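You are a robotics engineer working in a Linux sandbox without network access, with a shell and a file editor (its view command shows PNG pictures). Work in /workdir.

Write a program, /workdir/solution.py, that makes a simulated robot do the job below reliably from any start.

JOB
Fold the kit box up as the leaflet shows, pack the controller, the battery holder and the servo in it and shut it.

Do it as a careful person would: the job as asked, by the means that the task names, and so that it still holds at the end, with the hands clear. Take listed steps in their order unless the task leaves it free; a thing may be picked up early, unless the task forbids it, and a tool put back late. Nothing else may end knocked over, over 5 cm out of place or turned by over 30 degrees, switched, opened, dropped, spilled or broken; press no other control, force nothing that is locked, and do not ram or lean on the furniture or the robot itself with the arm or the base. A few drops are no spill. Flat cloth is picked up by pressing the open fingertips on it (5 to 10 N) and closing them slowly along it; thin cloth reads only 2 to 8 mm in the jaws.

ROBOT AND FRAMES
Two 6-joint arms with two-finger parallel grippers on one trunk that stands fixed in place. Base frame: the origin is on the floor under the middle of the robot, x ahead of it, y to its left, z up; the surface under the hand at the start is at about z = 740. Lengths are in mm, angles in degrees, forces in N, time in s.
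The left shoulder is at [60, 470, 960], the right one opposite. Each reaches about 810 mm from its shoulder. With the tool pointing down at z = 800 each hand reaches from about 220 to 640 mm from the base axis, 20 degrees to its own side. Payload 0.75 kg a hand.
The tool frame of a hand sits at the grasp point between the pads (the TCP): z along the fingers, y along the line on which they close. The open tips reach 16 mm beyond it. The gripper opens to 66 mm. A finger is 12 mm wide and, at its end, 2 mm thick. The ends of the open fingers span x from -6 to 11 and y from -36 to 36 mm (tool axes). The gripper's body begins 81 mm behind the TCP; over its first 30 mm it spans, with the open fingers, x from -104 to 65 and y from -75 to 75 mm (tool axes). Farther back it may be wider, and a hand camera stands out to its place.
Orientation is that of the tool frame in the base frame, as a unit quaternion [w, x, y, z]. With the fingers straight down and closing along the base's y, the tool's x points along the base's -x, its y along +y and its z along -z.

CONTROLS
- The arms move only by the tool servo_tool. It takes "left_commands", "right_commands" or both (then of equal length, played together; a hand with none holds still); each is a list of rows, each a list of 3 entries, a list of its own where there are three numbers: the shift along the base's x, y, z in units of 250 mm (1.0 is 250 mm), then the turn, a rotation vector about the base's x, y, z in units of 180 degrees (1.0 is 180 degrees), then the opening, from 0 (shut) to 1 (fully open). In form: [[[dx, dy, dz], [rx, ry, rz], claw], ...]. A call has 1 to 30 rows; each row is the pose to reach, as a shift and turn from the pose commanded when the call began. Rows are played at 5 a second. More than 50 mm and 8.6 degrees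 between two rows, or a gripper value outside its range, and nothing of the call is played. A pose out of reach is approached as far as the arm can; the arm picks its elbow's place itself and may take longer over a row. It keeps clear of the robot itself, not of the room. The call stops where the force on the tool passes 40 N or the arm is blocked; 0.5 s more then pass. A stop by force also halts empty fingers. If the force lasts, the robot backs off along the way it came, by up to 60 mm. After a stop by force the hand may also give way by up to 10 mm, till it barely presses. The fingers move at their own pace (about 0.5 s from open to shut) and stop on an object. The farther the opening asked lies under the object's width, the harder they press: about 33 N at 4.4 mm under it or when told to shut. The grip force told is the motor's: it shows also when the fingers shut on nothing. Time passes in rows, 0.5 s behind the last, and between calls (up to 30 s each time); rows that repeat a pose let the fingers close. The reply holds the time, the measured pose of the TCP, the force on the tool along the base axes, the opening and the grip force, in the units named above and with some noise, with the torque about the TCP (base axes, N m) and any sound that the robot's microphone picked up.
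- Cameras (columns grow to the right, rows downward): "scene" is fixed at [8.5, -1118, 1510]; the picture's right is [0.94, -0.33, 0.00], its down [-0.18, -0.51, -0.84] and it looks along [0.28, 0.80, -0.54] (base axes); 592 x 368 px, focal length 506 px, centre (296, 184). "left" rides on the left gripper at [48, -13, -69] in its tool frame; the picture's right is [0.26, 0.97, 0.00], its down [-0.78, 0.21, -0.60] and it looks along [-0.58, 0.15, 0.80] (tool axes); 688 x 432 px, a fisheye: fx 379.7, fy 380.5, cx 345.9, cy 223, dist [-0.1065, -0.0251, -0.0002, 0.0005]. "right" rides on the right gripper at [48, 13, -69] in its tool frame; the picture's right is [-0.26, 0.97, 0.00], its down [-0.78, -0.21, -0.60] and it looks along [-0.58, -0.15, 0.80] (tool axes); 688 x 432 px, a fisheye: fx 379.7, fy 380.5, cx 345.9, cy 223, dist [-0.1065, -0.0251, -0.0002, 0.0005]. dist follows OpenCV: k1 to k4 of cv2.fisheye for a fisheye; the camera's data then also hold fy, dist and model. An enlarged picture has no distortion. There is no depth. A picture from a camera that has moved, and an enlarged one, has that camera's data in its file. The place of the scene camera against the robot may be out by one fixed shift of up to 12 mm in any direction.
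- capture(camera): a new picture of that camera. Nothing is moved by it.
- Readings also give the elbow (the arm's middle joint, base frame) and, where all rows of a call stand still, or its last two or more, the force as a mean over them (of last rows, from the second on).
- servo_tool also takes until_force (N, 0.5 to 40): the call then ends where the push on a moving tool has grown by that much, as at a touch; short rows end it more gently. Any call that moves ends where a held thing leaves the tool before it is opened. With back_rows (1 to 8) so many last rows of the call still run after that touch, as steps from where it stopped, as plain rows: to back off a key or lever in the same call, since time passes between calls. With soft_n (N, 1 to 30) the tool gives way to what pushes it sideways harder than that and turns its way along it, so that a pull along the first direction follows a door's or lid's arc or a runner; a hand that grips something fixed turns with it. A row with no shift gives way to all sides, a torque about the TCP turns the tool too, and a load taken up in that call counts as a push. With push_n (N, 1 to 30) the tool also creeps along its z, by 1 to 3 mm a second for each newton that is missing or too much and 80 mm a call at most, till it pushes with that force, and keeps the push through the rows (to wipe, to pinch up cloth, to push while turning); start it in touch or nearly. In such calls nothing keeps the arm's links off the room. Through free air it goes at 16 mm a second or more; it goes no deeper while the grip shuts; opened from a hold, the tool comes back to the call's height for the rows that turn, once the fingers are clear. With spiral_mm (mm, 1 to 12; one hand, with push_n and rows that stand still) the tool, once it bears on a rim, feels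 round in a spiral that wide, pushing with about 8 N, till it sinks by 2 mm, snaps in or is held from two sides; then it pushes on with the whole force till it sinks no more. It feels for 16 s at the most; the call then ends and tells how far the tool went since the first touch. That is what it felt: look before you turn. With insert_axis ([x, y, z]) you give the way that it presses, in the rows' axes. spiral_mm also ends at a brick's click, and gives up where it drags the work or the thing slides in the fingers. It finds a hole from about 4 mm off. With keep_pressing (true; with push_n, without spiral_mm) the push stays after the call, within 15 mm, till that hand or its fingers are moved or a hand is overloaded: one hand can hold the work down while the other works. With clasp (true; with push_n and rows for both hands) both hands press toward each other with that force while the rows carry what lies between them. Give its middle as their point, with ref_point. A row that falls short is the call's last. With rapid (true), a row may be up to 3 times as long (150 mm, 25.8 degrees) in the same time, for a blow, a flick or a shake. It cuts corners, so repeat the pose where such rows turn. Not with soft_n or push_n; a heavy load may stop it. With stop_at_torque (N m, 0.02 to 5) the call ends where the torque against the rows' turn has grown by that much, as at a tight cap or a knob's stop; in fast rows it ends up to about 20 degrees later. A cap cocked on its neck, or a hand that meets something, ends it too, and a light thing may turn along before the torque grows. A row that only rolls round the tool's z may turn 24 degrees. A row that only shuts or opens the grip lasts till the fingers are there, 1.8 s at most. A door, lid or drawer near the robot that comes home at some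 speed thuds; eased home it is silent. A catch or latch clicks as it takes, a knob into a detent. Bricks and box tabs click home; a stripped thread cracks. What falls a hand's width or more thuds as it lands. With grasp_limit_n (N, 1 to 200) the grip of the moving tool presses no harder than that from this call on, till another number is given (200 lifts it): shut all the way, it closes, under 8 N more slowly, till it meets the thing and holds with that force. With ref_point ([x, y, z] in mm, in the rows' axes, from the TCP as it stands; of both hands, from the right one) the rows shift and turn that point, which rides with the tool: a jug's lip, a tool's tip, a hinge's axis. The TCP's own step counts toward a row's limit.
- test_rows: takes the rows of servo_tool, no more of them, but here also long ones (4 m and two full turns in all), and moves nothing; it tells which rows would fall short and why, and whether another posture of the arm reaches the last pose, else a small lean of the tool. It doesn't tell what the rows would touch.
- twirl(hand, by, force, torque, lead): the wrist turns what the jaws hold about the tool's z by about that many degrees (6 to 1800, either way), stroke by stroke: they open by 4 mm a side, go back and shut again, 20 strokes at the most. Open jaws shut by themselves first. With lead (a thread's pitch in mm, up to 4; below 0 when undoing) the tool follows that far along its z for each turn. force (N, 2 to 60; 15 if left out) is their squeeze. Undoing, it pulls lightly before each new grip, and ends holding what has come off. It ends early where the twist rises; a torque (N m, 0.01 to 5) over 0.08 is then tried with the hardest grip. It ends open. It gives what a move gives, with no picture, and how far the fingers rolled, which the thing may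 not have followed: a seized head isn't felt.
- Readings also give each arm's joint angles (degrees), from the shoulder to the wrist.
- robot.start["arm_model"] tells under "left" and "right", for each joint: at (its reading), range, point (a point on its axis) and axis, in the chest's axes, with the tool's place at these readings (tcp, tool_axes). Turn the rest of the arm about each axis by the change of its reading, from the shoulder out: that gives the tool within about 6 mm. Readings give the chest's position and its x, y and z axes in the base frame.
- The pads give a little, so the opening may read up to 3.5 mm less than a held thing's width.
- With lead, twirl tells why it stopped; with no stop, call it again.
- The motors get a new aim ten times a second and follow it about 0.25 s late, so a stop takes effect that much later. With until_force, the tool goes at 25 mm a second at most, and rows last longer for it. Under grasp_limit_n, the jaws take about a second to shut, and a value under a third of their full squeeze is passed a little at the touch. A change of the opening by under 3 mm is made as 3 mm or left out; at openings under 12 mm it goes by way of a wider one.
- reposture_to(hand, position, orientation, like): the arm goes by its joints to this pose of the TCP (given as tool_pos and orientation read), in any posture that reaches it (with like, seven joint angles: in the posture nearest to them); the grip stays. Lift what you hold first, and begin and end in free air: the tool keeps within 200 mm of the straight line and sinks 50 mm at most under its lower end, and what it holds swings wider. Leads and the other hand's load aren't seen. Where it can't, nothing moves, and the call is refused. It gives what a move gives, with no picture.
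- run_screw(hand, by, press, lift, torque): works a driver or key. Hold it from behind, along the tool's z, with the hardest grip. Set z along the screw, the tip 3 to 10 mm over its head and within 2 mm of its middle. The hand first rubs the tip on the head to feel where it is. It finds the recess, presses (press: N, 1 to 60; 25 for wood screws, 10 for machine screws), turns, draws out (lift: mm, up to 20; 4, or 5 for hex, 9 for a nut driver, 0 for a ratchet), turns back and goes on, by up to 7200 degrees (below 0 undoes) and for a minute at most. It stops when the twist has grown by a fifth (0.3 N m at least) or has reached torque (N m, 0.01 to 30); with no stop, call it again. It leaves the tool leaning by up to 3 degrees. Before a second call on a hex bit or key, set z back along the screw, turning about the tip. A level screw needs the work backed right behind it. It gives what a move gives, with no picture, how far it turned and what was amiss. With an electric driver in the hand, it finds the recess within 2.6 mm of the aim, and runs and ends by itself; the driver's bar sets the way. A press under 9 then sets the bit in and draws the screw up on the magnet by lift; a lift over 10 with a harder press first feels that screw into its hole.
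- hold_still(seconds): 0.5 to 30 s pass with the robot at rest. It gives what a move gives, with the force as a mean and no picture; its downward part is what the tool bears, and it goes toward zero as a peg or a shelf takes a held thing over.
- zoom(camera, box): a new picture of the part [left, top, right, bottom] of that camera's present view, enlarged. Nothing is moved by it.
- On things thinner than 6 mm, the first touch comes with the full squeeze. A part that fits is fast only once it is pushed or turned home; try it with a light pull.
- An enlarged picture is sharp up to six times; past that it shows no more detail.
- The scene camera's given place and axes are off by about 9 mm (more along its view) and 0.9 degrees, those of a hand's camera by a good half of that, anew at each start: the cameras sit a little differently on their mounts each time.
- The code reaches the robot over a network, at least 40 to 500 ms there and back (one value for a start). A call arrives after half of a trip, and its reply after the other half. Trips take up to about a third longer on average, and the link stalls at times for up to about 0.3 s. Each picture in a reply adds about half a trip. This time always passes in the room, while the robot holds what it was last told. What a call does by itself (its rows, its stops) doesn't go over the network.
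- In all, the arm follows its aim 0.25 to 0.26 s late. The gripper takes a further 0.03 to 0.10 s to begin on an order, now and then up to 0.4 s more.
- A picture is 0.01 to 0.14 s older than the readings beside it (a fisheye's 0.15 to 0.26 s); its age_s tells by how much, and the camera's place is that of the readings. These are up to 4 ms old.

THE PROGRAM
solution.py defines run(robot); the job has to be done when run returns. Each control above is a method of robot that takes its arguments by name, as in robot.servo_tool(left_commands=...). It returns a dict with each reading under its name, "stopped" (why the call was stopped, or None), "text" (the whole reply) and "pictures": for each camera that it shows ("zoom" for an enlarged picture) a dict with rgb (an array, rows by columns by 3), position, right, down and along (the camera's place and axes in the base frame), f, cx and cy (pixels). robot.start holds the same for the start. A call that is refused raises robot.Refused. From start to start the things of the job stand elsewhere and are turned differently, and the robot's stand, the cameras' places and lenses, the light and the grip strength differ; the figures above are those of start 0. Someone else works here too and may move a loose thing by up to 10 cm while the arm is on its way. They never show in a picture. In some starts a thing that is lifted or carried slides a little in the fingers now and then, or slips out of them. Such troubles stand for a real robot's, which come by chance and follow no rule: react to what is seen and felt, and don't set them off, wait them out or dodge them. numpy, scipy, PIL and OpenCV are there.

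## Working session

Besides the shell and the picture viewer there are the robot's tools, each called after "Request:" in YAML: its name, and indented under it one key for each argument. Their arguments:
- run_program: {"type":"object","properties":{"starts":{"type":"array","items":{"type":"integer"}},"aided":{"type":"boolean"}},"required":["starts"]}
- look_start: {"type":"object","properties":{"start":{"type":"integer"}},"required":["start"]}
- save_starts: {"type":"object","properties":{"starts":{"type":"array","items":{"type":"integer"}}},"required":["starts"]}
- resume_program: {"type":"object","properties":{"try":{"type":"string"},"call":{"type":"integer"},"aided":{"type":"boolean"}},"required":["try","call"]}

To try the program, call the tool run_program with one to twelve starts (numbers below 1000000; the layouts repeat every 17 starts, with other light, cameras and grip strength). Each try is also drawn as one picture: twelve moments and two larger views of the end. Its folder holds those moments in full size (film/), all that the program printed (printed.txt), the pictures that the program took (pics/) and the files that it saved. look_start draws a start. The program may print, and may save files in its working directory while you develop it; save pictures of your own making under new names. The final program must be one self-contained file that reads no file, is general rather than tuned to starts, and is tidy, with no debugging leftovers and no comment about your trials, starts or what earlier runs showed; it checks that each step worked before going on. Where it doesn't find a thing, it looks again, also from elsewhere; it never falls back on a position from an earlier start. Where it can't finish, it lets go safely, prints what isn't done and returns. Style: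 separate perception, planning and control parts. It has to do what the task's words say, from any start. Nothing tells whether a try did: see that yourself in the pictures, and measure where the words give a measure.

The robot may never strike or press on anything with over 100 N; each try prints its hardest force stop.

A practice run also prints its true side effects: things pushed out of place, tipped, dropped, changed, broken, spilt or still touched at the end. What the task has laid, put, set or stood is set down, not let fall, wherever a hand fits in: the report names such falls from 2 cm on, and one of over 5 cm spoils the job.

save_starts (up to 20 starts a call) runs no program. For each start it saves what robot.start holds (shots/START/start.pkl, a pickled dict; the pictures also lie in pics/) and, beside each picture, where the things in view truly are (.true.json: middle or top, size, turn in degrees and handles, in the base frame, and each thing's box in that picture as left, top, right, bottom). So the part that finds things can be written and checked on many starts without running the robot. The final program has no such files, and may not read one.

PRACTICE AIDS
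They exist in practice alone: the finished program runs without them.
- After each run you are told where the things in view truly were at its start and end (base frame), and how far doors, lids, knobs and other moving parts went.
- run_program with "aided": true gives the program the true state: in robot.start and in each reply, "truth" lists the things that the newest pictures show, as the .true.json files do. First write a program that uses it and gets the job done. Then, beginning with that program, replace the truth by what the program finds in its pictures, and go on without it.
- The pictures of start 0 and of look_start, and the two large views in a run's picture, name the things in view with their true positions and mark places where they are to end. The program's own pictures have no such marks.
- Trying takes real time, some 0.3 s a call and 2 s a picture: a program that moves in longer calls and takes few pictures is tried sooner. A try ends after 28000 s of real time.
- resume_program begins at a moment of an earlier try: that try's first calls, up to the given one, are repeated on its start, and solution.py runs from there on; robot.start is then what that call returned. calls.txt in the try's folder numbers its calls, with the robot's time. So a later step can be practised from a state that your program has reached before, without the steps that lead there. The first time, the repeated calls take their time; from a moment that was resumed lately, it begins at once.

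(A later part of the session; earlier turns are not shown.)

```bash
cd /workdir && cat src/e_job.py dev/build.py dev/lidlib.py dev/exp.py dev/exp_pack.py
```

```text
# ----------------------------------------------------------------------------------------
# Job
# ----------------------------------------------------------------------------------------

class Job:
    def __init__(self, robot):
        self.robot = robot
        self.calibrations = {name: Calibration(name, robot.start) for name in SIDES}
        self.motion = Motion(robot, self.calibrations)
        self.arms = self.motion.arms
        self.tracker = Tracker(self.calibrations)

    def picture(self, camera):
        return Picture(camera, self.robot.capture(camera=camera)["pictures"][camera])

    def look(self, *cameras):
        return any([self.tracker.update(self.picture(camera)) for camera in cameras])

    def do(self, frame=None, squeeze=200, **paths):
        self.motion.play({name: placed(frame or self.tracker.box, path) for name, path in paths.items()}, grasp_limit_n=squeeze)

    def go(self, height=70, frame=None, **targets):
        self.motion.play({name: transit(self.arms[name], placed(frame or self.tracker.box, [target])[0], height)
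                          for name, target in targets.items()}, free=True)

    def jostled(self):
        self.tracker.moved(self.tracker.place, 4)

    def survey(self):
        first = {name: Picture(name, data) for name, data in self.robot.start["pictures"].items()}
        for name in SIDES:
            self.calibrations[name].seat_camera(first[name])
        place = locate_box(first["scene"], first["scene"].told, self.tracker.angles, (360, -100), np.arange(-180, 180, 6))
        self.tracker.moved(place, 30)
        y = place[1]
        left = max(y + 170, 20)
        for views in ((((300, left - 20, 150), (-45, 0, 0)), ((300, y - 160, 150), (45, 0, 0))),
                      (((420, left + 30, 120), (-115, 5, 20)), ((440, y - 180, 120), (120, 10, -15))),
                      (((360, left, 110), (-90, 0, 10)), ((360, y - 130, 110), (80, 0, -5)))):
            self.go(0, on_table((0, 0, 0)), **{name: tip(point, attitude(*lean), FULL_OPENING) for name, (point, lean) in zip(SIDES, views)})
            self.look(*SIDES)

    def choose(self, hand, plan, choices, other=None):
        """The choice whose path, plan(*choice), suits the hand best."""
        idle = self.arms[OTHER[hand]]
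        other = other or Waypoint(idle.goal, idle.opening, FAST)
        return min(choices, key=lambda choice: choice[1] + strain(
            self.arms[hand], placed(self.tracker.box, plan(*choice[0])), other))[0]

    def best_path(self, hand, plan, choices):
        """The path plan(attitude) that suits the hand best."""
        return plan(attitude(*self.choose(hand, lambda *lean: plan(attitude(*lean)), choices)))

    def pinch_ear(self, s, yaw, lean):
        aside = tip((0, 150, 70), attitude(75, -8, 25), FULL_OPENING)
        for roll in (1.5, 0.3, 2.7, -0.9):
            pinch = slit_pinch(s, yaw, roll, lean)
            self.go(right=lifted(pinch[0], 30), left=aside)
            self.look("right")
            try:
                self.do(right=pinch)
            except Stopped:
                pass
            if abs(self.arms["right"].width - EAR_WIDTH) < 0.6:
                return
            self.do(right=[lifted(pinch[2], 0), lifted(pinch[2], 0), pinch[0]])
            self.jostled()
        raise Failed("no pinch")

    def start_side(self, s):
        name, station = NAMES[s], np.array([400.0, -55, -4])
        aside = tip((0, 150, 70), attitude(75, -8, 25), FULL_OPENING)
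        here, there, right = self.tracker.box, on_table(station), self.arms["right"]

        def cost(choice):
            (yaw, roll, lean), own = choice
            return (own + strain(right, placed(here, slit_pinch(s, yaw, roll, lean)[2:3]), placed(here, [aside])[0])
                    + strain(right, placed(there, start_side(s, yaw, lean)), placed(there, [aside])[0]))

        yaw, roll, lean = min(leaning((90, -90), (1.3,), (0, -10, -20)), key=cost)[0]
        self.pinch_ear(s, yaw, lean)
        if np.abs(self.tracker.place - station).max() > 10:
            self.motion.play({"right": carry(lifted(pinched_side(s, yaw, lean, 0), 5), self.tracker.place, station)})
            self.tracker.moved(station, 6)
        self.do(right=start_side(s, yaw, lean))
        self.tracker.folded(name + " side", 14, 7)
        self.tracker.folded(name + " back ear", 0, 3)
        self.jostled()
        self.look("right")

    def raise_side(self, s):
        name = NAMES[s]
        hold = press((0, 70, CARD), attitude(75, -8, 25), 11)
        crease, outward = np.array([s * HALF_WIDTH, -50, 2]), s * ALONG_U
        self.go(left=hold[0])
        path = self.best_path("right", lambda R: fold_over(crease, outward, WALL, 155, R),
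                              leaning((90, -90), (15 * s, 10 * s, 5 * s), (0, -10, -20, -30)))
        self.go(0, right=path[0])
        self.do(left=hold)
        self.look("right")
        self.do(right=path)
        self.robot.hold_still(seconds=8)
        log(self.robot.true())
        back = swing(crease, outward, 43, np.linspace(130, 76, 4), path[0].pose.R, 0)
        self.do(right=back + [lifted(back[-1], 25)])
        self.tracker.folded(name + " side", 75, 25)
        for end in ("front", "back"):
            self.tracker.folded(f"{name} {end} ear", -22, 10)
        self.jostled()
        self.look("right")

    def far_start(self):
        self.start_side(1)

    def near_start(self):
        self.start_side(-1)

    def far_side(self):
        self.raise_side(1)

    def near_side(self):
        self.raise_side(-1)

    def fold_ear(self, hand, s, end):
        ear = f"{NAMES[s]} {'front' if end > 0 else 'back'} ear"
        plan = partial(swing_ear, s, end, 141 if end > 0 else 147)
        there, back = plan(*self.choose(hand, lambda *lean: plan(*lean)[0], leaning((-90, 90), (-10 * s,), (20 * end, 30 * end))))
        self.go(**{hand: there[0]})
        self.do(**{hand: there})
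        self.robot.hold_still(seconds=6)
        log(self.robot.true())
        self.do(**{hand: back})
        self.tracker.folded(ear, 75, 25)
        self.tracker.folded(f"{NAMES[s]} side", 89, 3)
        self.jostled()
        self.look(hand)

    def back_ears(self):
        hold = press((0, 115, CARD), attitude(75, -8, 20))
        self.go(20, left=hold[0])
        self.do(left=hold)
        for s in (-1, 1):
            self.fold_ear("right", s, -1)

    def front_ears(self):
        hold = press((0, -115, CARD), attitude(-75, 0, -10))
        self.go(right=hold[0], left=tip((-60, 140, 70), attitude(75), 0))
        self.do(right=hold)
        for s in (-1, 1):
            self.fold_ear("left", s, 1)

    STEPS = ["survey", "far_start", "near_start", "near_side", "far_side", "back_ears", "front_ears"]
import sys,glob,base64
src=''.join(open(f).read() for f in sorted(glob.glob('/workdir/src/*.py')))
if len(sys.argv)>1:
    src+=open('/workdir/dev/harness.py').read()
    src+='STATE=%r\n'%(base64.b64encode(open(sys.argv[2],'rb').read()) if len(sys.argv)>2 else None)
    src+=open(sys.argv[1]).read()
open('/workdir/solution.py','w').write(src); compile(src,'s','exec')
def lid_point(j,u,v,z=CARD/2): return panel_frames(j.tracker.angles)['lid'].apply([u,v,z])
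def edge_in(edge,outward,R,press=4):
    y=R[:,1]*np.sign(R[:,1]@outward)
    slope=np.tan(np.arcsin(-y[2])+np.radians(5.5))
    z=max(2,edge[2]-20)
    def at(off,z): return tip(edge*[1,1,0]+off*outward+z*UP,R,FULL_OPENING,SLOW,outward)
    return [at(8,z+45),at(3,z)._replace(speed=BRISK),at(-(edge[2]-z)*slope-press,z)]
def loosen(j):
    A=j.tracker.angles
    j.tracker.folded('back',5,3); j.tracker.folded('lid',-2,2); j.jostled()

def pt(panel,p,**a): return panel_frames({**dict.fromkeys(HINGES,0),**a})[panel].apply(p)
def wing(j,r,s,top,hold_s):
    RL=attitude(75,-10,28)
    hold=press((0,-200,CARD),RL,13)
    c=np.array([s*WING_CREASE,-262,2]); out=s*ALONG_U; R=attitude(-80,15*s,-30 if s>0 else -12)
    p=edge_in(lid_point(j,s*129,-262),out,R)
    j.go(80,left=tip(lid_point(j,0,-200,12),RL,0),right=p[0]); j.look('right')
    p=edge_in(lid_point(j,s*129,-262),out,R)
    j.do(right=p); log(r.true())
    j.do(left=[lifted(hold[2],10,BRISK),hold[2]],right=[w._replace(speed=SLOW) for w in swing(c,out,31,(25,40,55),R)]); r.snap('pressed',(0,-240,20))
    j.do(right=swing(c,out,34,np.linspace(70,top,7),R)); 
    if hold_s: r.hold_still(seconds=hold_s)
    r.snap('wing',(0,-240,20))
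    back=swing(c,out,34,np.linspace(top-25,top*.5,4),R,0)
    j.do(right=back+[lifted(back[-1],60)]); j.do(left=[lifted(hold[0],35)]); j.tracker.folded(NAMES[s]+' wing',top*.5,25); loosen(j); j.tracker.folded('lid',8,6); j.look('right'); log(r.true()); save(NAMES[s])

def tilt(j,r):
    RL=attitude(75,-10,28); R=attitude(0,0,-25)
    hold=press((0,-120,CARD),RL,9)
    def at(lid,rad,dz=0): return tip(pt('flap',(0,-FLAP_CREASE-rad,0),lid=lid,flap=42)+dz*UP,R,40,BRISK,-ALONG_V)
    p=[tip((0,-345,z),R,40,BRISK,-ALONG_V) for z in (60,5)]+[at(a,8) for a in np.r_[np.linspace(0,55,6),40,25,10]]
    j.go(90,left=hold[0],right=p[0]); j.do(left=hold); j.do(right=p+[tip((0,-350,50),R,66,BRISK,-ALONG_V),tip((0,-350,110),R,66,BRISK,-ALONG_V)]); log(r.true())
    loosen(j); j.tracker.folded('lid',15,6); j.look('right'); save('tilted')
def start_wing(s,yaw,lean_v):
    def at(inside,height,lean,opening,speed=SLOW): return tip((s*(WING_CREASE-inside),-255,CARD+height),about_y(s*lean)@attitude(yaw,0,lean_v),opening,speed,-s*ALONG_U)
    return [at(14,55,16,66),at(14,-3,16,66,BRISK),at(20,-3,16,66),at(20,-3,16,60),at(20,-3,16,60),at(17,-1,-5,55,BRISK),at(10,0,-28,46,BRISK),at(10,0,-28,46),at(10,0,-28,46),at(14,2,-5,66,BRISK),at(14,60,0,66,BRISK)]
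def lid_point(j,u,v,z=CARD/2): return panel_frames(j.tracker.angles)['lid'].apply([u,v,z])
def edge_in(edge,outward,R,press=4):
    y=R[:,1]*np.sign(R[:,1]@outward)
    slope=np.tan(np.arcsin(-y[2])+np.radians(5.5))
    z=max(2,edge[2]-20)
    def at(off,z): return tip(edge*[1,1,0]+off*outward+z*UP,R,FULL_OPENING,SLOW,outward)
    return [at(8,z+45),at(3,z)._replace(speed=BRISK),at(-(edge[2]-z)*slope-press,z)]
def loosen(j):
    A=j.tracker.angles
    j.tracker.folded('back',5,3); j.tracker.folded('lid',-2,2); j.jostled()

def pt(panel,p,**a): return panel_frames({**dict.fromkeys(HINGES,0),**a})[panel].apply(p)
def wing(j,r,s,top,hold_s):
    RL=attitude(75,-10,28)
    hold=press((0,-200,CARD),RL,13)
    c=np.array([s*WING_CREASE,-262,2]); out=s*ALONG_U; R=attitude(-80,15*s,-30 if s>0 else -12)
    p=edge_in(lid_point(j,s*129,-262),out,R)
    j.go(80,left=tip(lid_point(j,0,-200,12),RL,0),right=p[0]); j.look('right')
    p=edge_in(lid_point(j,s*129,-262),out,R)
    j.do(right=p); log(r.true())
    j.do(left=[lifted(hold[2],10,BRISK),hold[2]],right=[w._replace(speed=SLOW) for w in swing(c,out,31,(25,40,55),R)]); r.snap('pressed',(0,-240,20))
    j.do(right=swing(c,out,34,np.linspace(70,top,7),R)); 
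    if hold_s: r.hold_still(seconds=hold_s)
    r.snap('wing',(0,-240,20))
    back=swing(c,out,34,np.linspace(top-25,top*.5,4),R,0)
    j.do(right=back+[lifted(back[-1],60)]); j.do(left=[lifted(hold[0],35)]); j.tracker.folded(NAMES[s]+' wing',top*.5,25); loosen(j); j.tracker.folded('lid',8,6); j.look('right'); log(r.true()); save(NAMES[s])

def tilt(j,r):
    RL=attitude(75,-10,28); R=attitude(0,0,-25)
    hold=press((0,-120,CARD),RL,9)
    def at(lid,rad,dz=0): return tip(pt('flap',(0,-FLAP_CREASE-rad,0),lid=lid,flap=42)+dz*UP,R,40,BRISK,-ALONG_V)
    p=[tip((0,-345,z),R,40,BRISK,-ALONG_V) for z in (60,5)]+[at(a,8) for a in np.r_[np.linspace(0,55,6),40,25,10]]
    j.go(90,left=hold[0],right=p[0]); j.do(left=hold); j.do(right=p+[tip((0,-350,50),R,66,BRISK,-ALONG_V),tip((0,-350,110),R,66,BRISK,-ALONG_V)]); log(r.true())
    loosen(j); j.tracker.folded('lid',15,6); j.look('right'); save('tilted')
def start_wing(s,yaw,lean_v):
    def at(inside,height,lean,opening,speed=SLOW): return tip((s*(WING_CREASE-inside),-255,CARD+height),about_y(s*lean)@attitude(yaw,0,lean_v),opening,speed,-s*ALONG_U)
    return [at(14,55,16,66),at(14,-3,16,66,BRISK),at(20,-3,16,66),at(20,-3,16,60),at(20,-3,16,60),at(17,-1,-5,55,BRISK),at(10,0,-28,46,BRISK),at(10,0,-28,46),at(10,0,-28,46),at(14,2,-5,66,BRISK),at(14,60,0,66,BRISK)]
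def exp(j,r):
    s=1
    p=placed(panel_frames(j.tracker.angles)['lid'],start_wing(s,-90,-41))
    j.go(120,right=p[0]); j.look('right'); p=placed(panel_frames(j.tracker.angles)['lid'],start_wing(s,-90,-41))
    j.do(right=p[:5]); r.cam('right'); j.do(right=p[5:-2]); r.cam('right'); r.snap('rolled',(60,-240,40)); j.do(right=p[-2:]); j.tracker.folded('far wing',20,10); j.tracker.folded('lid',15,5); j.jostled(); j.look('right'); save('started')
def move_box(j,station):
    path=j.best_path('left',hold_front,leaning((0,),(-10,0,-20,-30)))
    j.go(left=path[0]); j.look('left'); j.do(left=path)
    j.motion.play({'left':carry(lifted(path[-1],2),j.tracker.place,np.array(station,float))})
    j.tracker.moved(station,6); j.do(left=let_go(path[-1],50)); j.look('left')
def see(j,name):
    p=j.picture('left'); f=find_part(p,j.calibrations['left'].camera_of(p),PARTS[name]); log(name,f); return f
def pack(j,name,place):
    L=j.arms['left']; idle=Waypoint(j.arms['right'].goal,66,FAST)
    spot=j.tracker.box@Pose([*PACKING[name][:2],CARD])
    def cost(c):
        g=part_grip(*c[0]); return c[1]+strain(L,placed(on_table(place),[g]),idle)*.5+strain(L,placed(spot,[g]),idle)*.2
    c=min(GRIP_CHOICES,key=cost)[0]; log(c); g=part_grip(*c)
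    j.go(75,on_table(place),left=view_of(g)); place=see(j,name); F=on_table(place)
    shut=g._replace(opening=0)
    j.do(F,20,left=[lifted(g,25,FAST),g]+dwell(shut,1.0))
    held=Waypoint(Pose([*g.pose.p[:2],L.pose.p[2]-TABLE_Z],g.pose.R),0,SLOW)
    j.motion.play({'left':transit(L,placed(spot,[lifted(held,62)])[0],72)},free=True); j.robot.cam('left')
    j.do(spot,20,left=[lifted(held,6),held._replace(push=-2*UP),held._replace(push=-2*UP)]+let_go(held,PARTS[name].width+8,70))
    j.look('left')
    log([(t['name'],t['centre'],t['yaw']) for t in j.robot.truth if t['name'] in PARTS])
def exp(j,r):
    for h in ('far back ear','near back ear','top','inner'): j.tracker.folded(h,90,1)
    move_box(j,(400,70,-4))
    pack(j,'battery holder',np.array([426,239,60.])); pack(j,'servo',np.array([322,329,25.]));  pack(j,'controller',np.array([619,172,20.]))
    save('packed')
    move_box(j,(405,175,-4)); save('lid')
```

```bash
cd /workdir && cat src/b_perception.py src/b_things.py
```

```text
# ----------------------------------------------------------------------------------------
# Perception: pictures and calibration
# ----------------------------------------------------------------------------------------

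CELL = 4.0
TABLE_CELLS = np.stack(np.meshgrid(np.arange(60, 860, CELL), np.arange(-760, 760, CELL), [TABLE_Z], indexing="ij"),
                       axis=-1)[:, :, 0]


class Picture:
    """A picture with its lens and the camera pose that came with it."""

    def __init__(self, camera, data):
        self.camera = camera
        self.smooth = cv2.GaussianBlur(np.asarray(data["rgb"], np.float32), (0, 0), 0.7)
        axes = np.stack([data["right"], data["down"], data["along"]], axis=1)
        self.told = Pose(data["position"], Rotation.from_matrix(axes).as_matrix())
        self.focal = np.array([data["f"], data.get("fy", data["f"])])
        self.fisheye = data.get("dist") if data.get("model") == "fisheye" else None
        self.centre = np.array([data["cx"], data["cy"]]) - (0.5 if self.fisheye is None else 0.0)

    def project(self, points):
        """Pixels of points in the camera's frame."""
        if self.fisheye is None:
            return self.centre + self.focal * points[..., :2] / np.maximum(points[..., 2:], 1.0)
        radius = np.hypot(points[..., :1], points[..., 1:2]) + 1e-9
        return self.centre + self.focal * points[..., :2] * self.bent(np.arctan2(radius, points[..., 2:])) / radius

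    def bent(self, angle):
        return angle * np.polyval([*self.fisheye[::-1], 1.0], np.minimum(angle, 1.3) ** 2)

    def on_level(self, camera, pixels, height):
        """Where the rays of a hand camera's pixels meet the level at a height over the table."""
        flat, angles = (pixels - self.centre) / self.focal, np.linspace(0, 1.3, 200)
        angle = np.interp(np.linalg.norm(flat, axis=1), self.bent(angles), angles)[:, None]
        rays = np.hstack([unit(flat) * np.sin(angle), np.cos(angle)]) @ camera.R.T
        return (camera.p + rays * (TABLE_Z + height - camera.p[2]) / np.minimum(rays[:, 2:], -0.05))[:, :2]

    def profiles(self, pixels, normals, reach):
        """Colours along the normals through the pixels, every half pixel."""
        steps = np.arange(-reach, reach + 0.1, 0.5)
        at = (pixels[:, None] + steps[None, :, None] * normals[:, None]).astype(np.float32)
        return steps, cv2.remap(self.smooth, at[..., 0], at[..., 1], cv2.INTER_LINEAR, borderValue=(np.nan,) * 3)

    def dark_masses(self):
        """Where the robot's own black limbs show."""
        return grown(shrunk(self.smooth.max(-1) < 70, 6), 6)


def top_view(picture, camera):
    """The picture laid out on the table's cells."""
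    at = picture.project(camera.local(TABLE_CELLS)).astype(np.float32)
    return cv2.remap(picture.smooth, at[..., 0], at[..., 1], cv2.INTER_LINEAR)


def grown(mask, radius):
    return cv2.dilate(np.uint8(mask), cv2.getStructuringElement(cv2.MORPH_ELLIPSE, (2 * radius + 1,) * 2)) > 0


def shrunk(mask, radius):
    return ~grown(~mask, radius)


def edge_normals(project, points, along, outside):
    """Pixels of edge points and the edges' normals there, towards the outside points."""
    pixels = project(points)
    tangent = unit(project(points + along) - pixels)
    normals = np.stack([tangent[:, 1], -tangent[:, 0]], axis=1)
    return pixels, normals * np.where(((project(outside) - pixels) * normals).sum(1) < 0, -1, 1)[:, None]


def strongest_step(picture, pixels, normals, reach, strength):
    """Along each normal the place where strength(inside, just inside, just outside, outside)
    of the colours peaks, and that peak."""
    steps, colours = picture.profiles(pixels, normals, reach + 4)
    score = np.nan_to_num(strength(colours[:, :-16], colours[:, 6:-10], colours[:, 10:-6], colours[:, 16:]))
    best, row = score.argmax(1).clip(1, score.shape[1] - 2), np.arange(len(score))
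    before, peak, after = score[row, best - 1], score[row, best], score[row, best + 1]
    fine = np.clip(0.25 * (before - after) / (before - 2 * peak + after - 1e-6), -0.25, 0.25)
    return pixels + normals * (steps[best + 8] + fine)[:, None], peak * (peak >= before) * (peak >= after)


def value_at(mask, pixels):
    """A mask's values at the pixels; False outside of it."""
    cell = np.rint(pixels + 1).clip(0, np.array(mask.shape[::-1]) + 1).astype(int)
    return np.pad(mask, 1)[cell[..., 1], cell[..., 0]]


def brightness(rgb):
    return rgb @ np.float32([0.4, 0.5, 0.1])


def is_table(rgb):
    red, green, blue = np.moveaxis(np.float32(rgb), -1, 0)
    return (red > 1.3 * green) & (red > 1.3 * blue) & (red > 45) & (green < 2.1 * blue)


def is_pale(rgb):
    rgb = np.float32(rgb)
    return (rgb.min(-1) > 0.62 * rgb.max(-1)) & (rgb[..., 1] > 85)


class Calibration:
    """How one arm and its camera differ from what the robot tells."""

    SPREAD = np.r_[1.2, 0.8, 0.8, 2.5, 2.5, 2.0, [2.0] * 3, 0.4, 0.4, 0.4, 0.4, [0.6] * 3, [0.25] * 3]

    def __init__(self, name, start):
        self.side = SIDES[name]
        self.told_mount = read_pose(start, name).inverse() @ Picture(name, start["pictures"][name]).told
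        self.mount = self.told_mount
        self.errors = np.zeros(len(self.SPREAD))

    def hand(self, q, errors=None):
        """True hand pose for the motors' angles. The errors are the joints' zeros, the shift
        and tilt of the arm's foot, the bending of two links and the camera's seat."""
        e = self.errors if errors is None else errors
        bending = np.array([0, e[11] * (q[1] - 35) / 30, e[12] * (q[2] - 75) / 30, 0, 0, 0])
        foot = Pose(shoulder(self.side))
        return foot.nudged(np.r_[e[6:11], 0]) @ foot.inverse() @ forward(self.side, q + e[:6] + bending)

    def joints(self, pose):
        """The motors' angles for a true hand pose."""
        ideal = inverse(self.side, pose)
        q = ideal - self.errors[:6]
        for _ in range(2):
            q = q + wrap(ideal - inverse(self.side, self.hand(q)))
        return q

    def joints_at(self, picture):
        return inverse(self.side, picture.told @ self.told_mount.inverse())

    def camera(self, q, errors=None):
        e = self.errors if errors is None else errors
        return self.hand(q, e) @ Pose().nudged(e[13:]) @ self.mount

    def camera_of(self, picture):
        return self.camera(self.joints_at(picture))

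    def seat_camera(self, picture):
        """Find how the camera sits from the outline of the fully open fingers."""
        points, along, within = finger_outline(FULL_OPENING)
        twist, weights = np.zeros(6), 0.3 / np.array([4, 4, 6, 0.5, 0.5, 0.5])

        def seen(twist, at=points):
            return picture.project(self.told_mount.nudged(twist).local(at))

        def off_finger(inside, near, far, _):
            return brightness(far - near) * (brightness(inside) < 65)

        for reach in (40, 25, 12, 6, 3):
            pixels, normals = edge_normals(lambda at: seen(twist, at), points, along, within)
            found, peak = strongest_step(picture, pixels, -normals, reach, off_finger)
            fit = least_squares(lambda t: np.r_[((seen(t) - found) * normals).sum(1)[peak > 15], t * weights],
                                twist, loss="soft_l1", f_scale=reach / 10)
            twist = fit.x
        if (np.abs(fit.fun[:-6]) < 0.8).sum() < 0.75 * len(points):
            return False
        self.mount = self.told_mount.nudged(twist)
        return True


# ----------------------------------------------------------------------------------------
# Perception: the three parts, each found by a coloured rectangle on its top
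# ----------------------------------------------------------------------------------------

def blue_top(rgb):
    blue = (rgb[..., 2] > 1.4 * rgb[..., 0]) & (rgb[..., 2] > rgb[..., 0] + 25)
    return [blue & (rgb[..., 2] > 0.62 * cv2.dilate(rgb[..., 2] * blue, np.ones((41, 41))))]


def green_cells(rgb):
    return [shrunk(grown(rgb[..., 1] > 1.2 * np.maximum(rgb[..., 0], rgb[..., 2]) + 8, 8), 8)]


def red_label(rgb):
    """Red with white print on it, at several levels: only a narrow dark rim parts it from the table."""
    lit = np.where(rgb[..., 0] > 1.1 * rgb[..., 1], rgb[..., 0] - 0.4 * rgb[..., 1], 0)
    return [lit > level for level in (140, 120, 103, 88, 75, 63, 52)]


Part = namedtuple("Part", "masks level size width")
PARTS = {"controller": Part(blue_top, 20, (72, 47), 50),
         "battery holder": Part(green_cells, 16, (69, 36), 40),
         "servo": Part(red_label, 20, (21, 33), 40)}


def find_part(picture, camera, part):
    """The part's place (x, y, yaw), if its whole mark shows; it is gripped across that yaw."""
    best = (1.0, None)
    for mask in part.masks(picture.smooth):
        contours, nesting = cv2.findContours(np.uint8(mask), cv2.RETR_CCOMP, cv2.CHAIN_APPROX_NONE)
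        for k, contour in enumerate(contours):
            if len(contour) < 40 or nesting[0, k, 3] >= 0:
                continue
            outline = np.float32(picture.on_level(camera, contour[:, 0], part.level))
            centre, size, yaw = cv2.minAreaRect(outline)
            tolerance = 2.0 + np.linalg.norm([*centre, TABLE_Z] - camera.p) / 100
            for sides, turned in ((size, yaw), (size[::-1], yaw + 90)):
                misfit = np.abs(np.subtract(sides, part.size)).max() / tolerance
                if misfit < best[0] and cv2.contourArea(outline) > 0.8 * np.prod(size):
                    best = (misfit, np.array([*centre, wrap(turned, 180)]))
                    find_part.sides=sides
    return best[1]
```

```bash
cd /workdir && cat src/b_tracking.py dev/harness.py dev/dry.py dev/dr.sh dev/logs.sh dev/core.py dev/mont.py
```

```text
# ----------------------------------------------------------------------------------------
# Perception: the box, found by fitting the rims of its panels to the edges of the card
# ----------------------------------------------------------------------------------------

class CardEdges:
    """The places in a picture where pale card ends in a brown cut or against the table."""

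    TURN_WEIGHT = 25.0

    def __init__(self, picture):
        blue = picture.smooth[..., 2]
        rows, columns = np.nonzero(cv2.Canny(blue.astype(np.uint8), 40, 60, L2gradient=True))
        slope = np.gradient(cv2.GaussianBlur(blue, (0, 0), 1.0))
        normals = -unit(np.stack([slope[1][rows, columns], slope[0][rows, columns]], axis=1))

        def off_card(inside, near, far, outside):
            def warm(colour):
                ratio = (colour + 1) / (inside + 1)
                return (ratio[..., 2] < 0.75) & (ratio[..., 0] > 1.2 * ratio[..., 2])
            return (near - far)[..., 2] * is_pale(inside) * (warm(far) | warm(outside))

        pixels, peak = strongest_step(picture, np.stack([columns, rows], axis=1), normals, 1.5, off_card)
        keep = (peak > 18) & ~value_at(grown(picture.dark_masses(), 4), pixels)
        self.pixels, self.normals = pixels[keep], normals[keep]
        self.tree = cKDTree(np.hstack([self.pixels, self.TURN_WEIGHT * self.normals]))

    def nearest(self, pixels, normals):
        """For each pixel the nearest like edge: how far along the normal, and how far in all."""
        if not len(self.pixels):
            return np.zeros(len(pixels)), np.full(len(pixels), np.inf)
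        index = self.tree.query(np.hstack([pixels, self.TURN_WEIGHT * normals]))[1]
        step = self.pixels[index] - pixels
        across = (step * normals).sum(1)
        beside = np.maximum(np.linalg.norm(step - across[:, None] * normals, axis=1) - 4, 0)
        alike = (self.normals[index] * normals).sum(1) > 0.85
        return across, np.where(alike, np.hypot(across, beside), np.inf)


class Rims:
    """Points along the outlines of all panels, and which of them a camera can make out."""

    CORNER = np.array([-160, -360])

    def __init__(self):
        self.map = np.full((580, 320), -1, np.int32)
        loops = [(k, panel.outline) for k, panel in enumerate(PANELS.values())]
        for k, outline in loops:
            cv2.fillPoly(self.map, [np.rint(outline[:, :2] - self.CORNER).astype(np.int32)], k)
        loops += [(0, slot) for slot in SLOTS]
        for slot in SLOTS:
            cv2.fillPoly(self.map, [np.rint(slot[:, :2] - self.CORNER).astype(np.int32)], -1)
        samples = [(k, a + unit(b - a) * step, unit(b - a))
                   for k, outline in loops for a, b in zip(outline, np.roll(outline, -1, axis=0))
                   for length in [np.linalg.norm(b - a)] if length > 10
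                   for step in np.linspace(4, length - 4, int(length / 5))]
        self.panel, self.points, self.along = map(np.array, zip(*samples))
        self.outward = np.cross(self.along, UP)
        self.cut = self.panel_at(self.points + 1.6 * self.outward) < 0
        self.moved_by = np.array([[hinge in chain_of(name) for hinge in HINGES] for name in PANELS])[self.panel]

    def panel_at(self, points):
        cell = np.rint(points[:, :2] - self.CORNER).clip(0, np.array(self.map.shape[::-1]) - 1).astype(int)
        return self.map[cell[:, 1], cell[:, 0]]

    def first_card(self, frames, eye, points):
        """How far beyond each point the ray from the eye first meets a panel."""
        distance = np.linalg.norm(points - eye, axis=1)
        nearest = np.full(len(points), np.inf)
        for k, frame in enumerate(frames.values()):
            origin, rays = frame.local(eye), (points - eye) @ frame.R / distance[:, None]
            length = (CARD / 2 - origin[2]) / (rays[:, 2] + 1e-9)
            hit = (length > 0) & (self.panel_at(origin + length[:, None] * rays) == k)
            nearest = np.where(hit, np.minimum(nearest, length), nearest)
        return nearest - distance

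    def seen_from(self, eye, frames):
        """Indices, places, directions along and out of the rim points that show from the eye."""
        R = np.array([frame.R for frame in frames.values()])[self.panel]
        points, along, outward = (np.einsum("nij,nj->ni", R, v) for v in (self.points, self.along, self.outward))
        points += np.array([frame.p for frame in frames.values()])[self.panel]
        back = unit(eye - points)
        facing = (back * R[:, :, 2]).sum(1)
        points += (R[:, :, 2] * np.sign(facing)[:, None] + 0.6 * outward * ~self.cut[:, None]) * CARD / 2
        before_table = np.isinf(self.first_card(frames, eye, points + 2.5 * outward))
        shows_cut = self.cut & ((back * outward).sum(1) > 0.25)
        index = np.nonzero((self.first_card(frames, eye, points) > -1) & (np.abs(facing) > 0.06)
                           & (before_table | shows_cut))[0]
        return index, points[index], along[index], outward[index]


RIMS = Rims()
Sighting = namedtuple("Sighting", "camera angles information support count")


class BoxFit:
    """Fits the camera's pose in the box frame and the hinge angles to one picture."""

    def __init__(self, picture):
        self.picture, self.edges = picture, CardEdges(picture)
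        open_view = is_pale(picture.smooth) | is_table(picture.smooth)
        self.clear = cv2.blur(open_view.astype(np.float32), (21, 21), borderType=cv2.BORDER_CONSTANT) > 0.55

    def match(self, camera, angles):
        """The rim points in clear view, with their distances to the picture's edges."""
        index, points, along, outward = RIMS.seen_from(camera.p, panel_frames(angles))
        pixels, normals = edge_normals(lambda at: self.picture.project(camera.local(at)), points, along, points + outward)
        keep = value_at(self.clear, pixels)
        return index[keep], points[keep], pixels[keep], normals[keep], *self.edges.nearest(pixels[keep], normals[keep])

    def agreement(self, camera, angles, tolerance, hinge=None):
        """Rim points that lie on an edge, less half of those that do not."""
        index, *_, distance = self.match(camera, angles)
        if hinge:
            distance = distance[RIMS.moved_by[index, HINGES.index(hinge)]]
        return (1.5 * np.exp(-(distance / tolerance) ** 2) - 0.5).sum()

    def refine(self, camera, angles, prior, scales):
        """Robust Gauss-Newton steps; the prior is (camera, angles, information matrix). At the
        finest scale only those panels count of whose rim a good part is found."""
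        for scale in scales:
            index, points, pixels, normals, across, distance = self.match(camera, angles)
            slope = np.stack([((self.picture.project(camera.local(points + step)) - pixels) * normals).sum(1)
                              for step in 0.1 * np.eye(3)], axis=1) * 10
            pivots, axes = hinge_lines(panel_frames(angles))
            swing = (np.cross(axes, points[:, None] - pivots) * slope[:, None]).sum(2) * RIMS.moved_by[index]
            J = np.hstack([-slope, -np.radians(np.cross(points - camera.p, slope)), np.radians(swing)])
            noise = 1.0 + (1.0 + 2.0 * ~RIMS.cut[index]) * np.linalg.norm(slope, axis=1) * 0.5
            weight = 1 / (1 + (distance / scale) ** 2) ** 2 / (noise**2 + scale**2 / 4)
            on_edge, panel = distance < 1.0 + 1.2 * np.linalg.norm(slope, axis=1), RIMS.panel[index]
            if scale <= 2:
                weight *= (np.bincount(panel, on_edge - 0.4) > 1.5)[panel]
            information = J.T @ (J * weight[:, None])
            astray = np.r_[prior[0].twist_to(camera), [angles[name] - prior[1][name] for name in HINGES]]
            step = np.linalg.solve(information + prior[2], J.T @ (weight * across) - prior[2] @ astray)
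            camera, angles = camera.nudged(step[:6]), {name: angles[name] + by for name, by in zip(HINGES, step[6:])}
        return Sighting(camera, angles, information, on_edge.sum() / max(len(index), 1), int(on_edge.sum()))

    def sight(self, camera, angles, covariance):
        """The best fit near a guess with the given covariance."""
        prior = (camera, angles, np.linalg.inv(covariance))
        rough = self.refine(camera, angles, prior, (30, 20, 12, 8))
        camera, angles = rough.camera, rough.angles
        for name, doubt in zip(HINGES, np.sqrt(np.diag(covariance)[6:])):
            if doubt > 4:
                tried = [angles[name], *(prior[1][name] + np.arange(-2.5 * doubt, 2.5 * doubt, 3.0))]
                angles[name] = max(tried, key=lambda angle: self.agreement(camera, {**angles, name: angle}, 5, name)
                                   - ((angle - prior[1][name]) / doubt) ** 2)
        return self.refine(camera, angles, prior, (8, 5, 3, 2.5, 2))


def locate_box(picture, camera, angles, near, yaws):
    """The box's rough place: where its outline best matches the picture laid out on the table."""
    view = top_view(picture, camera)
    pale, table = np.float32(is_pale(view)), np.float32(is_table(view))
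    frames, half, best = panel_frames(angles), 100, (-np.inf, None)
    for yaw in yaws:
        box, inside = on_table([*near[:2], yaw]), np.zeros((2 * half + 1,) * 2, np.uint8)
        for name, panel in PANELS.items():
            rays = box.apply(frames[name].apply(panel.outline)) - camera.p
            shadow = camera.p + rays * (TABLE_Z - camera.p[2]) / np.minimum(rays[:, 2:], -20)
            cv2.fillPoly(inside, [np.rint((shadow - box.p)[:, 1::-1] / CELL + half).astype(np.int32)], 1)
        around = grown(inside, 4) & (inside == 0)
        score = sum(cv2.filter2D(evidence, -1, np.float32(mask), borderType=cv2.BORDER_CONSTANT)
                    for evidence, mask in ((0.3 * pale - table, inside), (table - pale, around)))
        cell = np.unravel_index(score.argmax(), score.shape)
        if score[cell] > best[0]:
            best = (score[cell], np.array([*TABLE_CELLS[cell][:2], yaw]))
    return best[1]


class Tracker:
    """A Kalman filter over both arms' calibrations, the box's place and its hinge angles."""

    SCATTER = np.diag([1.0] * 3 + [0.25] * 3 + [0.2] * len(HINGES)) ** 2

    def __init__(self, calibrations):
        self.calibrations = calibrations
        own, size = 3 + len(HINGES), len(Calibration.SPREAD)
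        self.parts = {name: slice(own + k * size, own + (k + 1) * size) for k, name in enumerate(SIDES)}
        self.x = np.zeros(own + 2 * size)
        self.P = np.diag(np.r_[np.full(own, 0.2), Calibration.SPREAD, Calibration.SPREAD] ** 2)

    @property
    def place(self):
        return self.x[:3].copy()

    @property
    def box(self):
        return on_table(self.x[:3])

    @property
    def angles(self):
        return dict(zip(HINGES, self.x[3:]))

    def doubt(self, hinge):
        return np.sqrt(np.diag(self.P)[3 + HINGES.index(hinge)])

    def assume(self, index, value, doubt):
        self.x[index], self.P[index], self.P[:, index] = value, 0, 0
        self.P[index, index] = doubt**2

    def moved(self, place, doubt):
        """The box is now within so many mm of the place."""
        for index, share in enumerate((1, 1, 0.35)):
            self.assume(index, place[index], doubt * share)

    def folded(self, hinge, angle, doubt):
        self.assume(3 + HINGES.index(hinge), angle, doubt)

    def expected(self, name, q, x):
        """The camera's pose in the box frame for a state, and the matrix of its and the angles' slopes."""
        def camera(state):
            return on_table(state[:3]).inverse() @ self.calibrations[name].camera(q, state[self.parts[name]])

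        pose, H = camera(x), np.eye(len(self.SCATTER), len(x), -3)
        for k in [0, 1, 2, *range(len(x))[self.parts[name]]]:
            H[:6, k] = pose.twist_to(camera(x + 0.01 * (np.arange(len(x)) == k))) * 100
        return pose, H

    def absorb(self, fit):
        """Update from a hand camera's picture, if the box shows in it about where it is expected."""
        name = fit.picture.camera
        q = self.calibrations[name].joints_at(fit.picture)
        camera, H = self.expected(name, q, self.x)
        self.sighting = sighting = fit.sight(camera, self.angles, H @ self.P @ H.T + self.SCATTER)
        if sighting.count < 35 or sighting.support < 0.65:
            return False
        x = self.x
        for _ in range(2):
            camera, H = self.expected(name, q, x)
            weight = np.linalg.inv(H @ self.P @ H.T + self.SCATTER)
            misfit = np.r_[camera.twist_to(sighting.camera), list(sighting.angles.values()) - x[3:3 + len(HINGES)]]
            x = self.x + self.P @ H.T @ weight @ (misfit + H @ (x - self.x))
        learnt = weight - weight @ np.linalg.inv(weight + sighting.information) @ weight
        self.x, self.P = x, self.P - self.P @ H.T @ learnt @ H @ self.P
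        self.P = (self.P + self.P.T) / 2
        for name, part in self.parts.items():
            self.calibrations[name].errors = x[part].copy()
        return True

    def update(self, picture):
        """Update from a hand camera's picture, searching all of it if the box has been moved."""
        fit = BoxFit(picture)
        if self.absorb(fit):
            return True
        before = self.x.copy(), self.P.copy()
        camera = self.calibrations[picture.camera].camera_of(picture)
        place = locate_box(picture, camera, self.angles, self.place, self.place[2] + np.arange(-42, 43, 6))
        self.moved(locate_box(picture, camera, self.angles, place, place[2] + np.arange(-6, 7, 2)), 15)
        if self.absorb(fit):
            return True
        self.x, self.P = before
        return False


import pickle, base64, traceback, sys, types, time
np.set_printoptions(precision=1, suppress=True, linewidth=200)
def tname(n): return 'kit box '+{'front':'front wall','top':'wall top','inner':'inner wall','back':'back wall','flap':'lid flap'}.get(n,n.replace('far','left').replace('near','right').replace('wing','lid wing'))
def short(n): return ''.join(w[0] for w in n.split()) if ' ' in n else n
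_log=open('log.txt','w'); _ml=open('moves.txt','w')
def log(*a): print(*a,file=_log,flush=True); print(*a,file=_ml,flush=True)
STD=('stopped','text','t','truth','pictures','chest position','chest axes','taken')
PICS=[]; LOOKS=[]; J=[None]
class Spy:
    def __init__(s,robot): s.n=0; s.t=0; s.attach(robot); s.scene={**robot.start['pictures']['scene'],'rgb':np.zeros((4,4,3))}
    def attach(s,robot): s.r=robot; s.start=robot.start; s.Refused=robot.Refused; s.truth=robot.start.get('truth')
    def __getstate__(s): return dict(n=s.n,t=s.t,scene=s.scene)
    def __setstate__(s,d): s.__dict__.update(d)
    def __getattr__(s,name):
        if name.startswith('__'): raise AttributeError(name)
        def f(**kw):
            r=getattr(s.r,name)(**kw); s.n+=1; s.truth=r.get('truth'); s.t=r.get('t',s.t)
            if 'left_force' in r: s.lastr=r
            odd=[f'{k}: {v}' for k,v in r.items() if k not in STD and not k.startswith(('left_','right_')) and 'joints allow' not in k and 'times' not in k and not k.startswith('stop') and 'mean' not in k]
            if r['stopped'] or odd: log('  !!',s.n,(r['stopped'] or '')[:110],str(odd)[:200])
            for c,p in r['pictures'].items(): PICS.append((s.n,kw.get('camera'),p,s.truth)); cv2.imwrite(f'c{s.n:03d}_{c}.jpg',p['rgb'][...,::-1])
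            return r
        return f
    def true(s):
        t={x['name']:x for x in s.truth or []}; b=t.get('kit box')
        return (f"box {b['centre']} {wrap(b['yaw']+180):.0f} tilt {b['tilt']} ".replace('.0','') if b else '')+' '.join(f"{short(h)}={t[tname(h)]['now']:.0f}" for h in HINGES if tname(h) in t and abs(t[tname(h)]['now'])>1.5)
    def snap(s,label,at=(0,0,25),size=330):
        pic=Picture('scene',s.scene); d=pic.told.local(J[0].tracker.box.apply(at)); u,v=pic.project(d); w=size/2*pic.focal[0]/d[2]
        s.zoom(camera='scene',box=[int(max(0,u-w)),int(max(0,v-w*.62)),int(min(592,u+w)),int(min(368,v+w*.62))]); log(f'[{s.n}] snap {label}:',s.true())
    def cam(s,c,label=''): s.capture(camera=c); log(f'[{s.n}] cam {label}:',s.true())
_m=types.ModuleType('kit'); sys.modules['kit']=_m
def register():
    for k,v in list(globals().items()):
        if isinstance(v,type) and v.__module__==Pose.__init__.__module__ or isinstance(v,type) and issubclass(v,tuple) and hasattr(v,'_fields'):
            v.__module__='kit'; setattr(_m,k,v)
_update=Tracker.update
def _upd(s,picture,*a,**k):
    before=(s.x.copy(),s.P.copy()); t0=time.process_time(); ok=_update(s,picture,*a,**k); r=J[0].robot; t={x['name']:x for x in r.truth or []}; b=t.get('kit box')
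    LOOKS.append(dict(n=r.n,x=before[0],P=before[1],after=s.x.copy(),ok=ok,sense=J[0].arms[picture.camera].sense,push=J[0].arms[picture.camera].push))
    log(f'[{r.n}] look {picture.camera[0]} {"ok" if ok else "FAIL"} {s.sighting.count} {s.sighting.support:.2f}',s.place,('T%d,%d,%d'%(*b['centre'][:2],wrap(b['yaw']+180)) if b else ''),' '.join(f"{short(h)}={a:.0f}"+('?' if s.doubt(h)>3 else '')+(f"/{t[tname(h)]['now']:.0f}" if tname(h) in t else '') for i,(h,a) in enumerate(s.angles.items()) if before[1][3+i,3+i]>4 or (tname(h) in t and abs(t[tname(h)]['now']-a)>3)))
    return ok
Tracker.update=_upd
_rows=Arm.rows; SAMP={}
def _r(s,samples): SAMP.setdefault(s.name,[]).extend(samples); return _rows(s,samples)
Arm.rows=_r
_play=Motion.play; MOVES=[]
def _p(s,paths,free=False,**o):
    SAMP.clear()
    try: return _play(s,paths,free,**o)
    finally:
        B=J[0].tracker.box; r=s.robot
        MOVES.append(dict(n=r.n,x=J[0].tracker.x.copy(),s={n:[(p.p,p.R,g) for p,g,_ in SAMP.get(n,[(a.goal,a.opening,0)])] for n,a in s.arms.items()}))
        for n in paths:
            a=s.arms[n]; print(f'  {r.n} t{r.t:.0f} {n[0]}{"~" if free else " "}',B.local(a.pose.p).round().astype(int),'e',(a.pose.p-a.goal.p)@B.R,'F',(a.force@B.R).round().astype(int),f'w{a.width:.1f}',f"{getattr(r,'__dict__').get('lastr',{}).get(n+'_finger_force',0):.0f}N",file=_ml,flush=True)
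Motion.play=_p
def save(name):
    j=J[0]; pickle.dump(j,open(f'state_{name}.pkl','wb')); log('STATE',name,'call',j.robot.n,'t',j.robot.t)
def run(robot):
    register()
    if STATE: j=pickle.loads(base64.b64decode(STATE)); j.robot.attach(robot)
    else: j=Job(Spy(robot))
    J[0]=j
    try: exp(j,j.robot)
    except Exception: log(*[f"{f.name}:{f.lineno}" for f in traceback.extract_tb(sys.exc_info()[2])[2:]],repr(sys.exc_info()[1])[:200])
    pickle.dump(dict(pics=PICS,looks=LOOKS,moves=MOVES,cal=j.calibrations),open('rec.pkl','wb'))
def steps(j,*names):
    for n in names: getattr(j,n)(); save(n)
# offline dry run: python3 dry.py "code using j"
from core import *
import core,inspect
S=pickle.load(open('/workdir/shots/14/start.pkl','rb'))
class R:
    start=S
    def __getattr__(s,n): return lambda *a,**k: S
T=[0]
def box_points(j):
    fr=panel_frames(j.tracker.angles); names=list(PANELS)
    return j.tracker.box.apply(np.vstack([fr[n].apply(RIMS.points[RIMS.panel==k]) for k,n in enumerate(names)])),np.concatenate([[n]*(RIMS.panel==k).sum() for k,n in enumerate(names)])
def play(s,paths,free=False,**o):
    sm={n:a.sample(paths[n]) if n in paths else [(a.goal,a.opening,a.push)] for n,a in s.arms.items()}; N=max(map(len,sm.values())); o=''; pts={}; T[0]+=N/5+.8+.4*free
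    bp,bn=box_points(j); tree=cKDTree(bp)
    for n,v in sm.items():
        a=s.arms[n]; pts[n]=[p.apply(hand_hull(g)) for p,g,_ in v]
        if n not in paths: continue
        reach=max(np.linalg.norm(p.apply(-WRIST_TO_TIP)-shoulder(SIDES[n])) for p,g,_ in v); Q=np.array([inverse(a.side,p) for p,g,_ in v]); P=np.vstack(pts[n])
        plat=np.maximum(P[:,0]-172,np.abs(P[:,2]-800)-32).min(); body=np.vstack([p[56:] for p in pts[n]]); d,i=tree.query(body)
        o+=f' | {n[0]} {reach:.0f}'
        if Q[:,4].min()<25: o+=f' q5={Q[:,4].min():.0f}'
        if Q[:,4].max()>115: o+=f' q5={Q[:,4].max():.0f}'
        if abs(Q[:,5]).max()>150: o+=f' q6={abs(Q[:,5]).max():.0f}'
        if plat<20: o+=f' PLAT {plat:.0f}'
        if body[:,2].min()<770: o+=f' TABLE {body[:,2].min()-740:.0f}'
        if d.min()<20: o+=f' BOX {bn[i[d.argmin()]]} {d.min():.0f}'
        a.goal,a.opening,a.push=v[-1]; a.q=Q[-1]; a.width=44.5 if 40<a.opening<42 else a.opening
    hh=min(cKDTree(pts['left'][min(k,len(pts['left'])-1)]).query(pts['right'][min(k,len(pts['right'])-1)])[0].min() for k in range(N))
    if hh<45: o+=f' HANDS {hh:.0f}'
    f=[f for f in inspect.stack()[1:] if f.function not in('go','do')][0]
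    print(f'{T[0]:.0f}s {f.function}:{f.lineno}{o}')
core.Motion.play=play; core.Job.look=lambda *a,**k:True
_c=Job.choose
def ch(*a,**k): c=_c(*a,**k); print("      chose",np.array(c).round().astype(int)); return c
core.Job.choose=ch
j=Job(R()); r=j.robot
def at(place,**ang):
    j.tracker.moved(place,1)
    for h in HINGES:
        k=''.join(w[0] for w in h.split()) if ' ' in h else h
        if k in ang: j.tracker.folded(h,ang[k],1)
TRAY=dict(fs=90,ns=90,ffe=90,nfe=90,fbe=80,nbe=80,front=90,top=90,inner=90)
def log(*a): pass
core.log=log
exec(sys.argv[1])
# dry run of exp.py after the set-up code $1
cd /workdir/dev; python3 dry.py "
$1
save=log
$(cat exp.py)
exp(j,r)
"
# logs of the newest run (all its starts); $1 = grep -v pattern
cd /workdir; n=$(ls runs | tail -1 | cut -c1-3)
for d in runs/${n}_*; do echo "== $d"; grep -vE "${1:-^\[[2-8]\] look}" $d/${2:-log.txt} | cut -c1-190; done
import glob,pickle,sys,types
for f in sorted(glob.glob('/workdir/src/*.py')): exec(compile(open(f).read(),f,'exec'))
sys.modules['kit']=sys.modules[__name__]
np.set_printoptions(precision=2,suppress=True,linewidth=200,floatmode='fixed')
import os; os.system('rm -f /tmp/a.png')
def load(run): return pickle.load(open(glob.glob(f'/workdir/runs/{run}*/rec.pkl')[0],'rb'))
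import os; os.system("rm -f /tmp/a.png")
import sys,cv2,numpy as np
cols=int(sys.argv[1]); sc=float(sys.argv[2]); ims=[cv2.imread(f) for f in sys.argv[3:]]
h=max(i.shape[0] for i in ims); w=max(i.shape[1] for i in ims); o=[]
for i,f in zip(ims,sys.argv[3:]):
    c=np.zeros((h,w,3),np.uint8); c[:i.shape[0],:i.shape[1]]=i
    c=cv2.resize(c,None,fx=sc,fy=sc,interpolation=cv2.INTER_AREA if sc<1 else cv2.INTER_CUBIC)
    cv2.putText(c,f.split('/')[-1][:-4],(3,14),0,0.5,(0,255,255),1); o.append(c)
while len(o)%cols: o.append(o[0]*0)
cv2.imwrite('/tmp/a.png',np.vstack([np.hstack(o[i:i+cols]) for i in range(0,len(o),cols)]))
```

```bash
cd /workdir && ls runs/049_start14 runs/047_start14 runs/046_start14; ls shots/0 shots/0/pics pics | head -40; cat shots/14/pics/*scene.true.json | head -120
```

```text
runs/046_start14:
c128_right.jpg
c130_zoom.jpg
c132_zoom.jpg
c134_zoom.jpg
c137_right.jpg
calls.txt
film
film.png
log.txt
moves.txt
pics
printed.txt
rec.pkl
solution.py
state_flap.pkl

runs/047_start14:
c141_zoom.jpg
c143_right.jpg
c146_right.jpg
c149_zoom.jpg
c152_zoom.jpg
c155_right.jpg
c157_right.jpg
calls.txt
film
film.png
log.txt
moves.txt
pics
printed.txt
rec.pkl
solution.py
state_near.pkl
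state_tilted.pkl

runs/049_start14:
c162_right.jpg
c164_right.jpg
c166_right.jpg
c167_zoom.jpg
c169_right.jpg
calls.txt
film
film.png
log.txt
moves.txt
pics
printed.txt
rec.pkl
solution.py
state_started.pkl
pics:

shots/0:
pics
start.pkl

shots/0/pics:
000_left.json
000_left.png
000_left.true.json
000_right.json
000_right.png
000_right.true.json
000_scene.json
000_scene.png
000_scene.true.json
{"time_s": 0.0, "things": [{"name": "kit box", "centre": [388.0, -5.0, 741.0], "size": [183.0, 173.0, 3.0], "yaw": 162.0, "tilt": 0, "foot_top_z": [740.0, 743.0], "box": [237, 170, 321, 220]}, {"name": "controller", "centre": [630.0, 164.0, 750.0], "size": [74.0, 50.0, 20.0], "yaw": 20.0, "tilt": 0, "foot_top_z": [740.0, 760.0], "box": [314, 129, 343, 148]}, {"name": "kit box inside", "top": [388.0, -7.0, 743.0], "size": [156.0, 136.0], "yaw": 162.0}, {"name": "battery holder", "centre": [434.0, 233.0, 750.0], "size": [76.0, 40.0, 20.0], "yaw": -120.0, "tilt": 0, "foot_top_z": [740.0, 760.0], "box": [247, 133, 265, 152]}, {"name": "servo", "centre": [321.0, 323.0, 750.0], "size": [54.0, 45.0, 20.0], "yaw": 115.0, "tilt": 0, "foot_top_z": [740.0, 760.0], "box": [203, 130, 220, 144]}, {"name": "kit box back wall", "centre": [354.0, -112.0, 741.0], "moves": "turns", "axis": [-0.95, 0.3, 0.0], "pivot": [362.0, -87.0, 741.0], "now": -0.0, "shut_open": [90.0, 0.0], "box": [240, 212, 327, 237]}, {"name": "kit box right side", "centre": [277.0, 31.0, 741.0], "moves": "turns", "axis": [0.3, 0.95, 0.0], "pivot": [301.0, 23.0, 741.0], "now": 0.0, "shut_open": [90.0, 0.0], "box": [217, 177, 240, 222]}, {"name": "kit box right back ear", "centre": [243.0, -76.0, 741.0], "handles": [[240.0, -98.0, 741.0]], "moves": "turns", "axis": [-0.95, 0.3, 0.0], "pivot": [251.0, -48.0, 741.0], "now": 0.0, "shut_open":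 [90.0, 0.0], "box": [217, 220, 240, 240]}, {"name": "kit box front wall", "centre": [422.0, 102.0, 741.0], "moves": "turns", "axis": [0.95, -0.3, 0.0], "pivot": [415.0, 78.0, 741.0], "now": -0.0, "shut_open": [90.0, 0.0], "box": [236, 160, 308, 176]}, {"name": "kit box left side", "centre": [500.0, -41.0, 741.0], "moves": "turns", "axis": [-0.3, -0.95, 0.0], "pivot": [475.0, -33.0, 741.0], "now": 0.0, "shut_open": [90.0, 0.0], "box": [308, 169, 343, 212]}, {"name": "kit box left back ear", "centre": [466.0, -147.0, 741.0], "handles": [[449.0, -165.0, 741.0]], "moves": "turns", "axis": [-0.95, 0.3, 0.0], "pivot": [475.0, -120.0, 741.0], "now": 0.0, "shut_open": [90.0, 0.0], "box": [323, 210, 347, 229]}, {"name": "kit box right front ear", "centre": [311.0, 138.0, 741.0], "handles": [[322.0, 158.0, 741.0]], "moves": "turns", "axis": [0.95, -0.3, 0.0], "pivot": [301.0, 110.0, 741.0], "now": -0.0, "shut_open": [90.0, 0.0], "box": [218, 164, 236, 179]}, {"name": "kit box wall top", "centre": [431.0, 130.0, 741.0], "moves": "turns", "axis": [0.95, -0.3, 0.0], "pivot": [430.0, 126.0, 741.0], "now": -0.0, "shut_open": [90.0, 0.0], "box": [237, 159, 303, 165]}, {"name": "kit box lid", "centre": [321.0, -214.0, 741.0], "moves": "turns", "axis": [-0.95, 0.3, 0.0], "pivot": [346.0, -136.0, 741.0], "now": 0.0, "shut_open": [90.0, 0.0], "box": [243, 228, 344, 299]}, {"name": "kit box inner wall", "centre": [440.0, 157.0, 741.0], "handles": [[445.0, 173.0, 741.0]], "moves": "turns", "axis": [0.95, -0.3, 0.0], "pivot": [432.0, 133.0, 741.0], "now": -0.0, "shut_open": [90.0, 0.0], "box": [237, 150, 303, 164]}, {"name": "kit box left front ear", "centre": [534.0, 67.0, 741.0], "handles": [[531.0, 91.0, 741.0]], "moves": "turns", "axis": [0.95, -0.3, 0.0], "pivot": [526.0, 38.0, 741.0], "now":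 -0.0, "shut_open": [90.0, 0.0], "box": [305, 158, 326, 171]}]}
```

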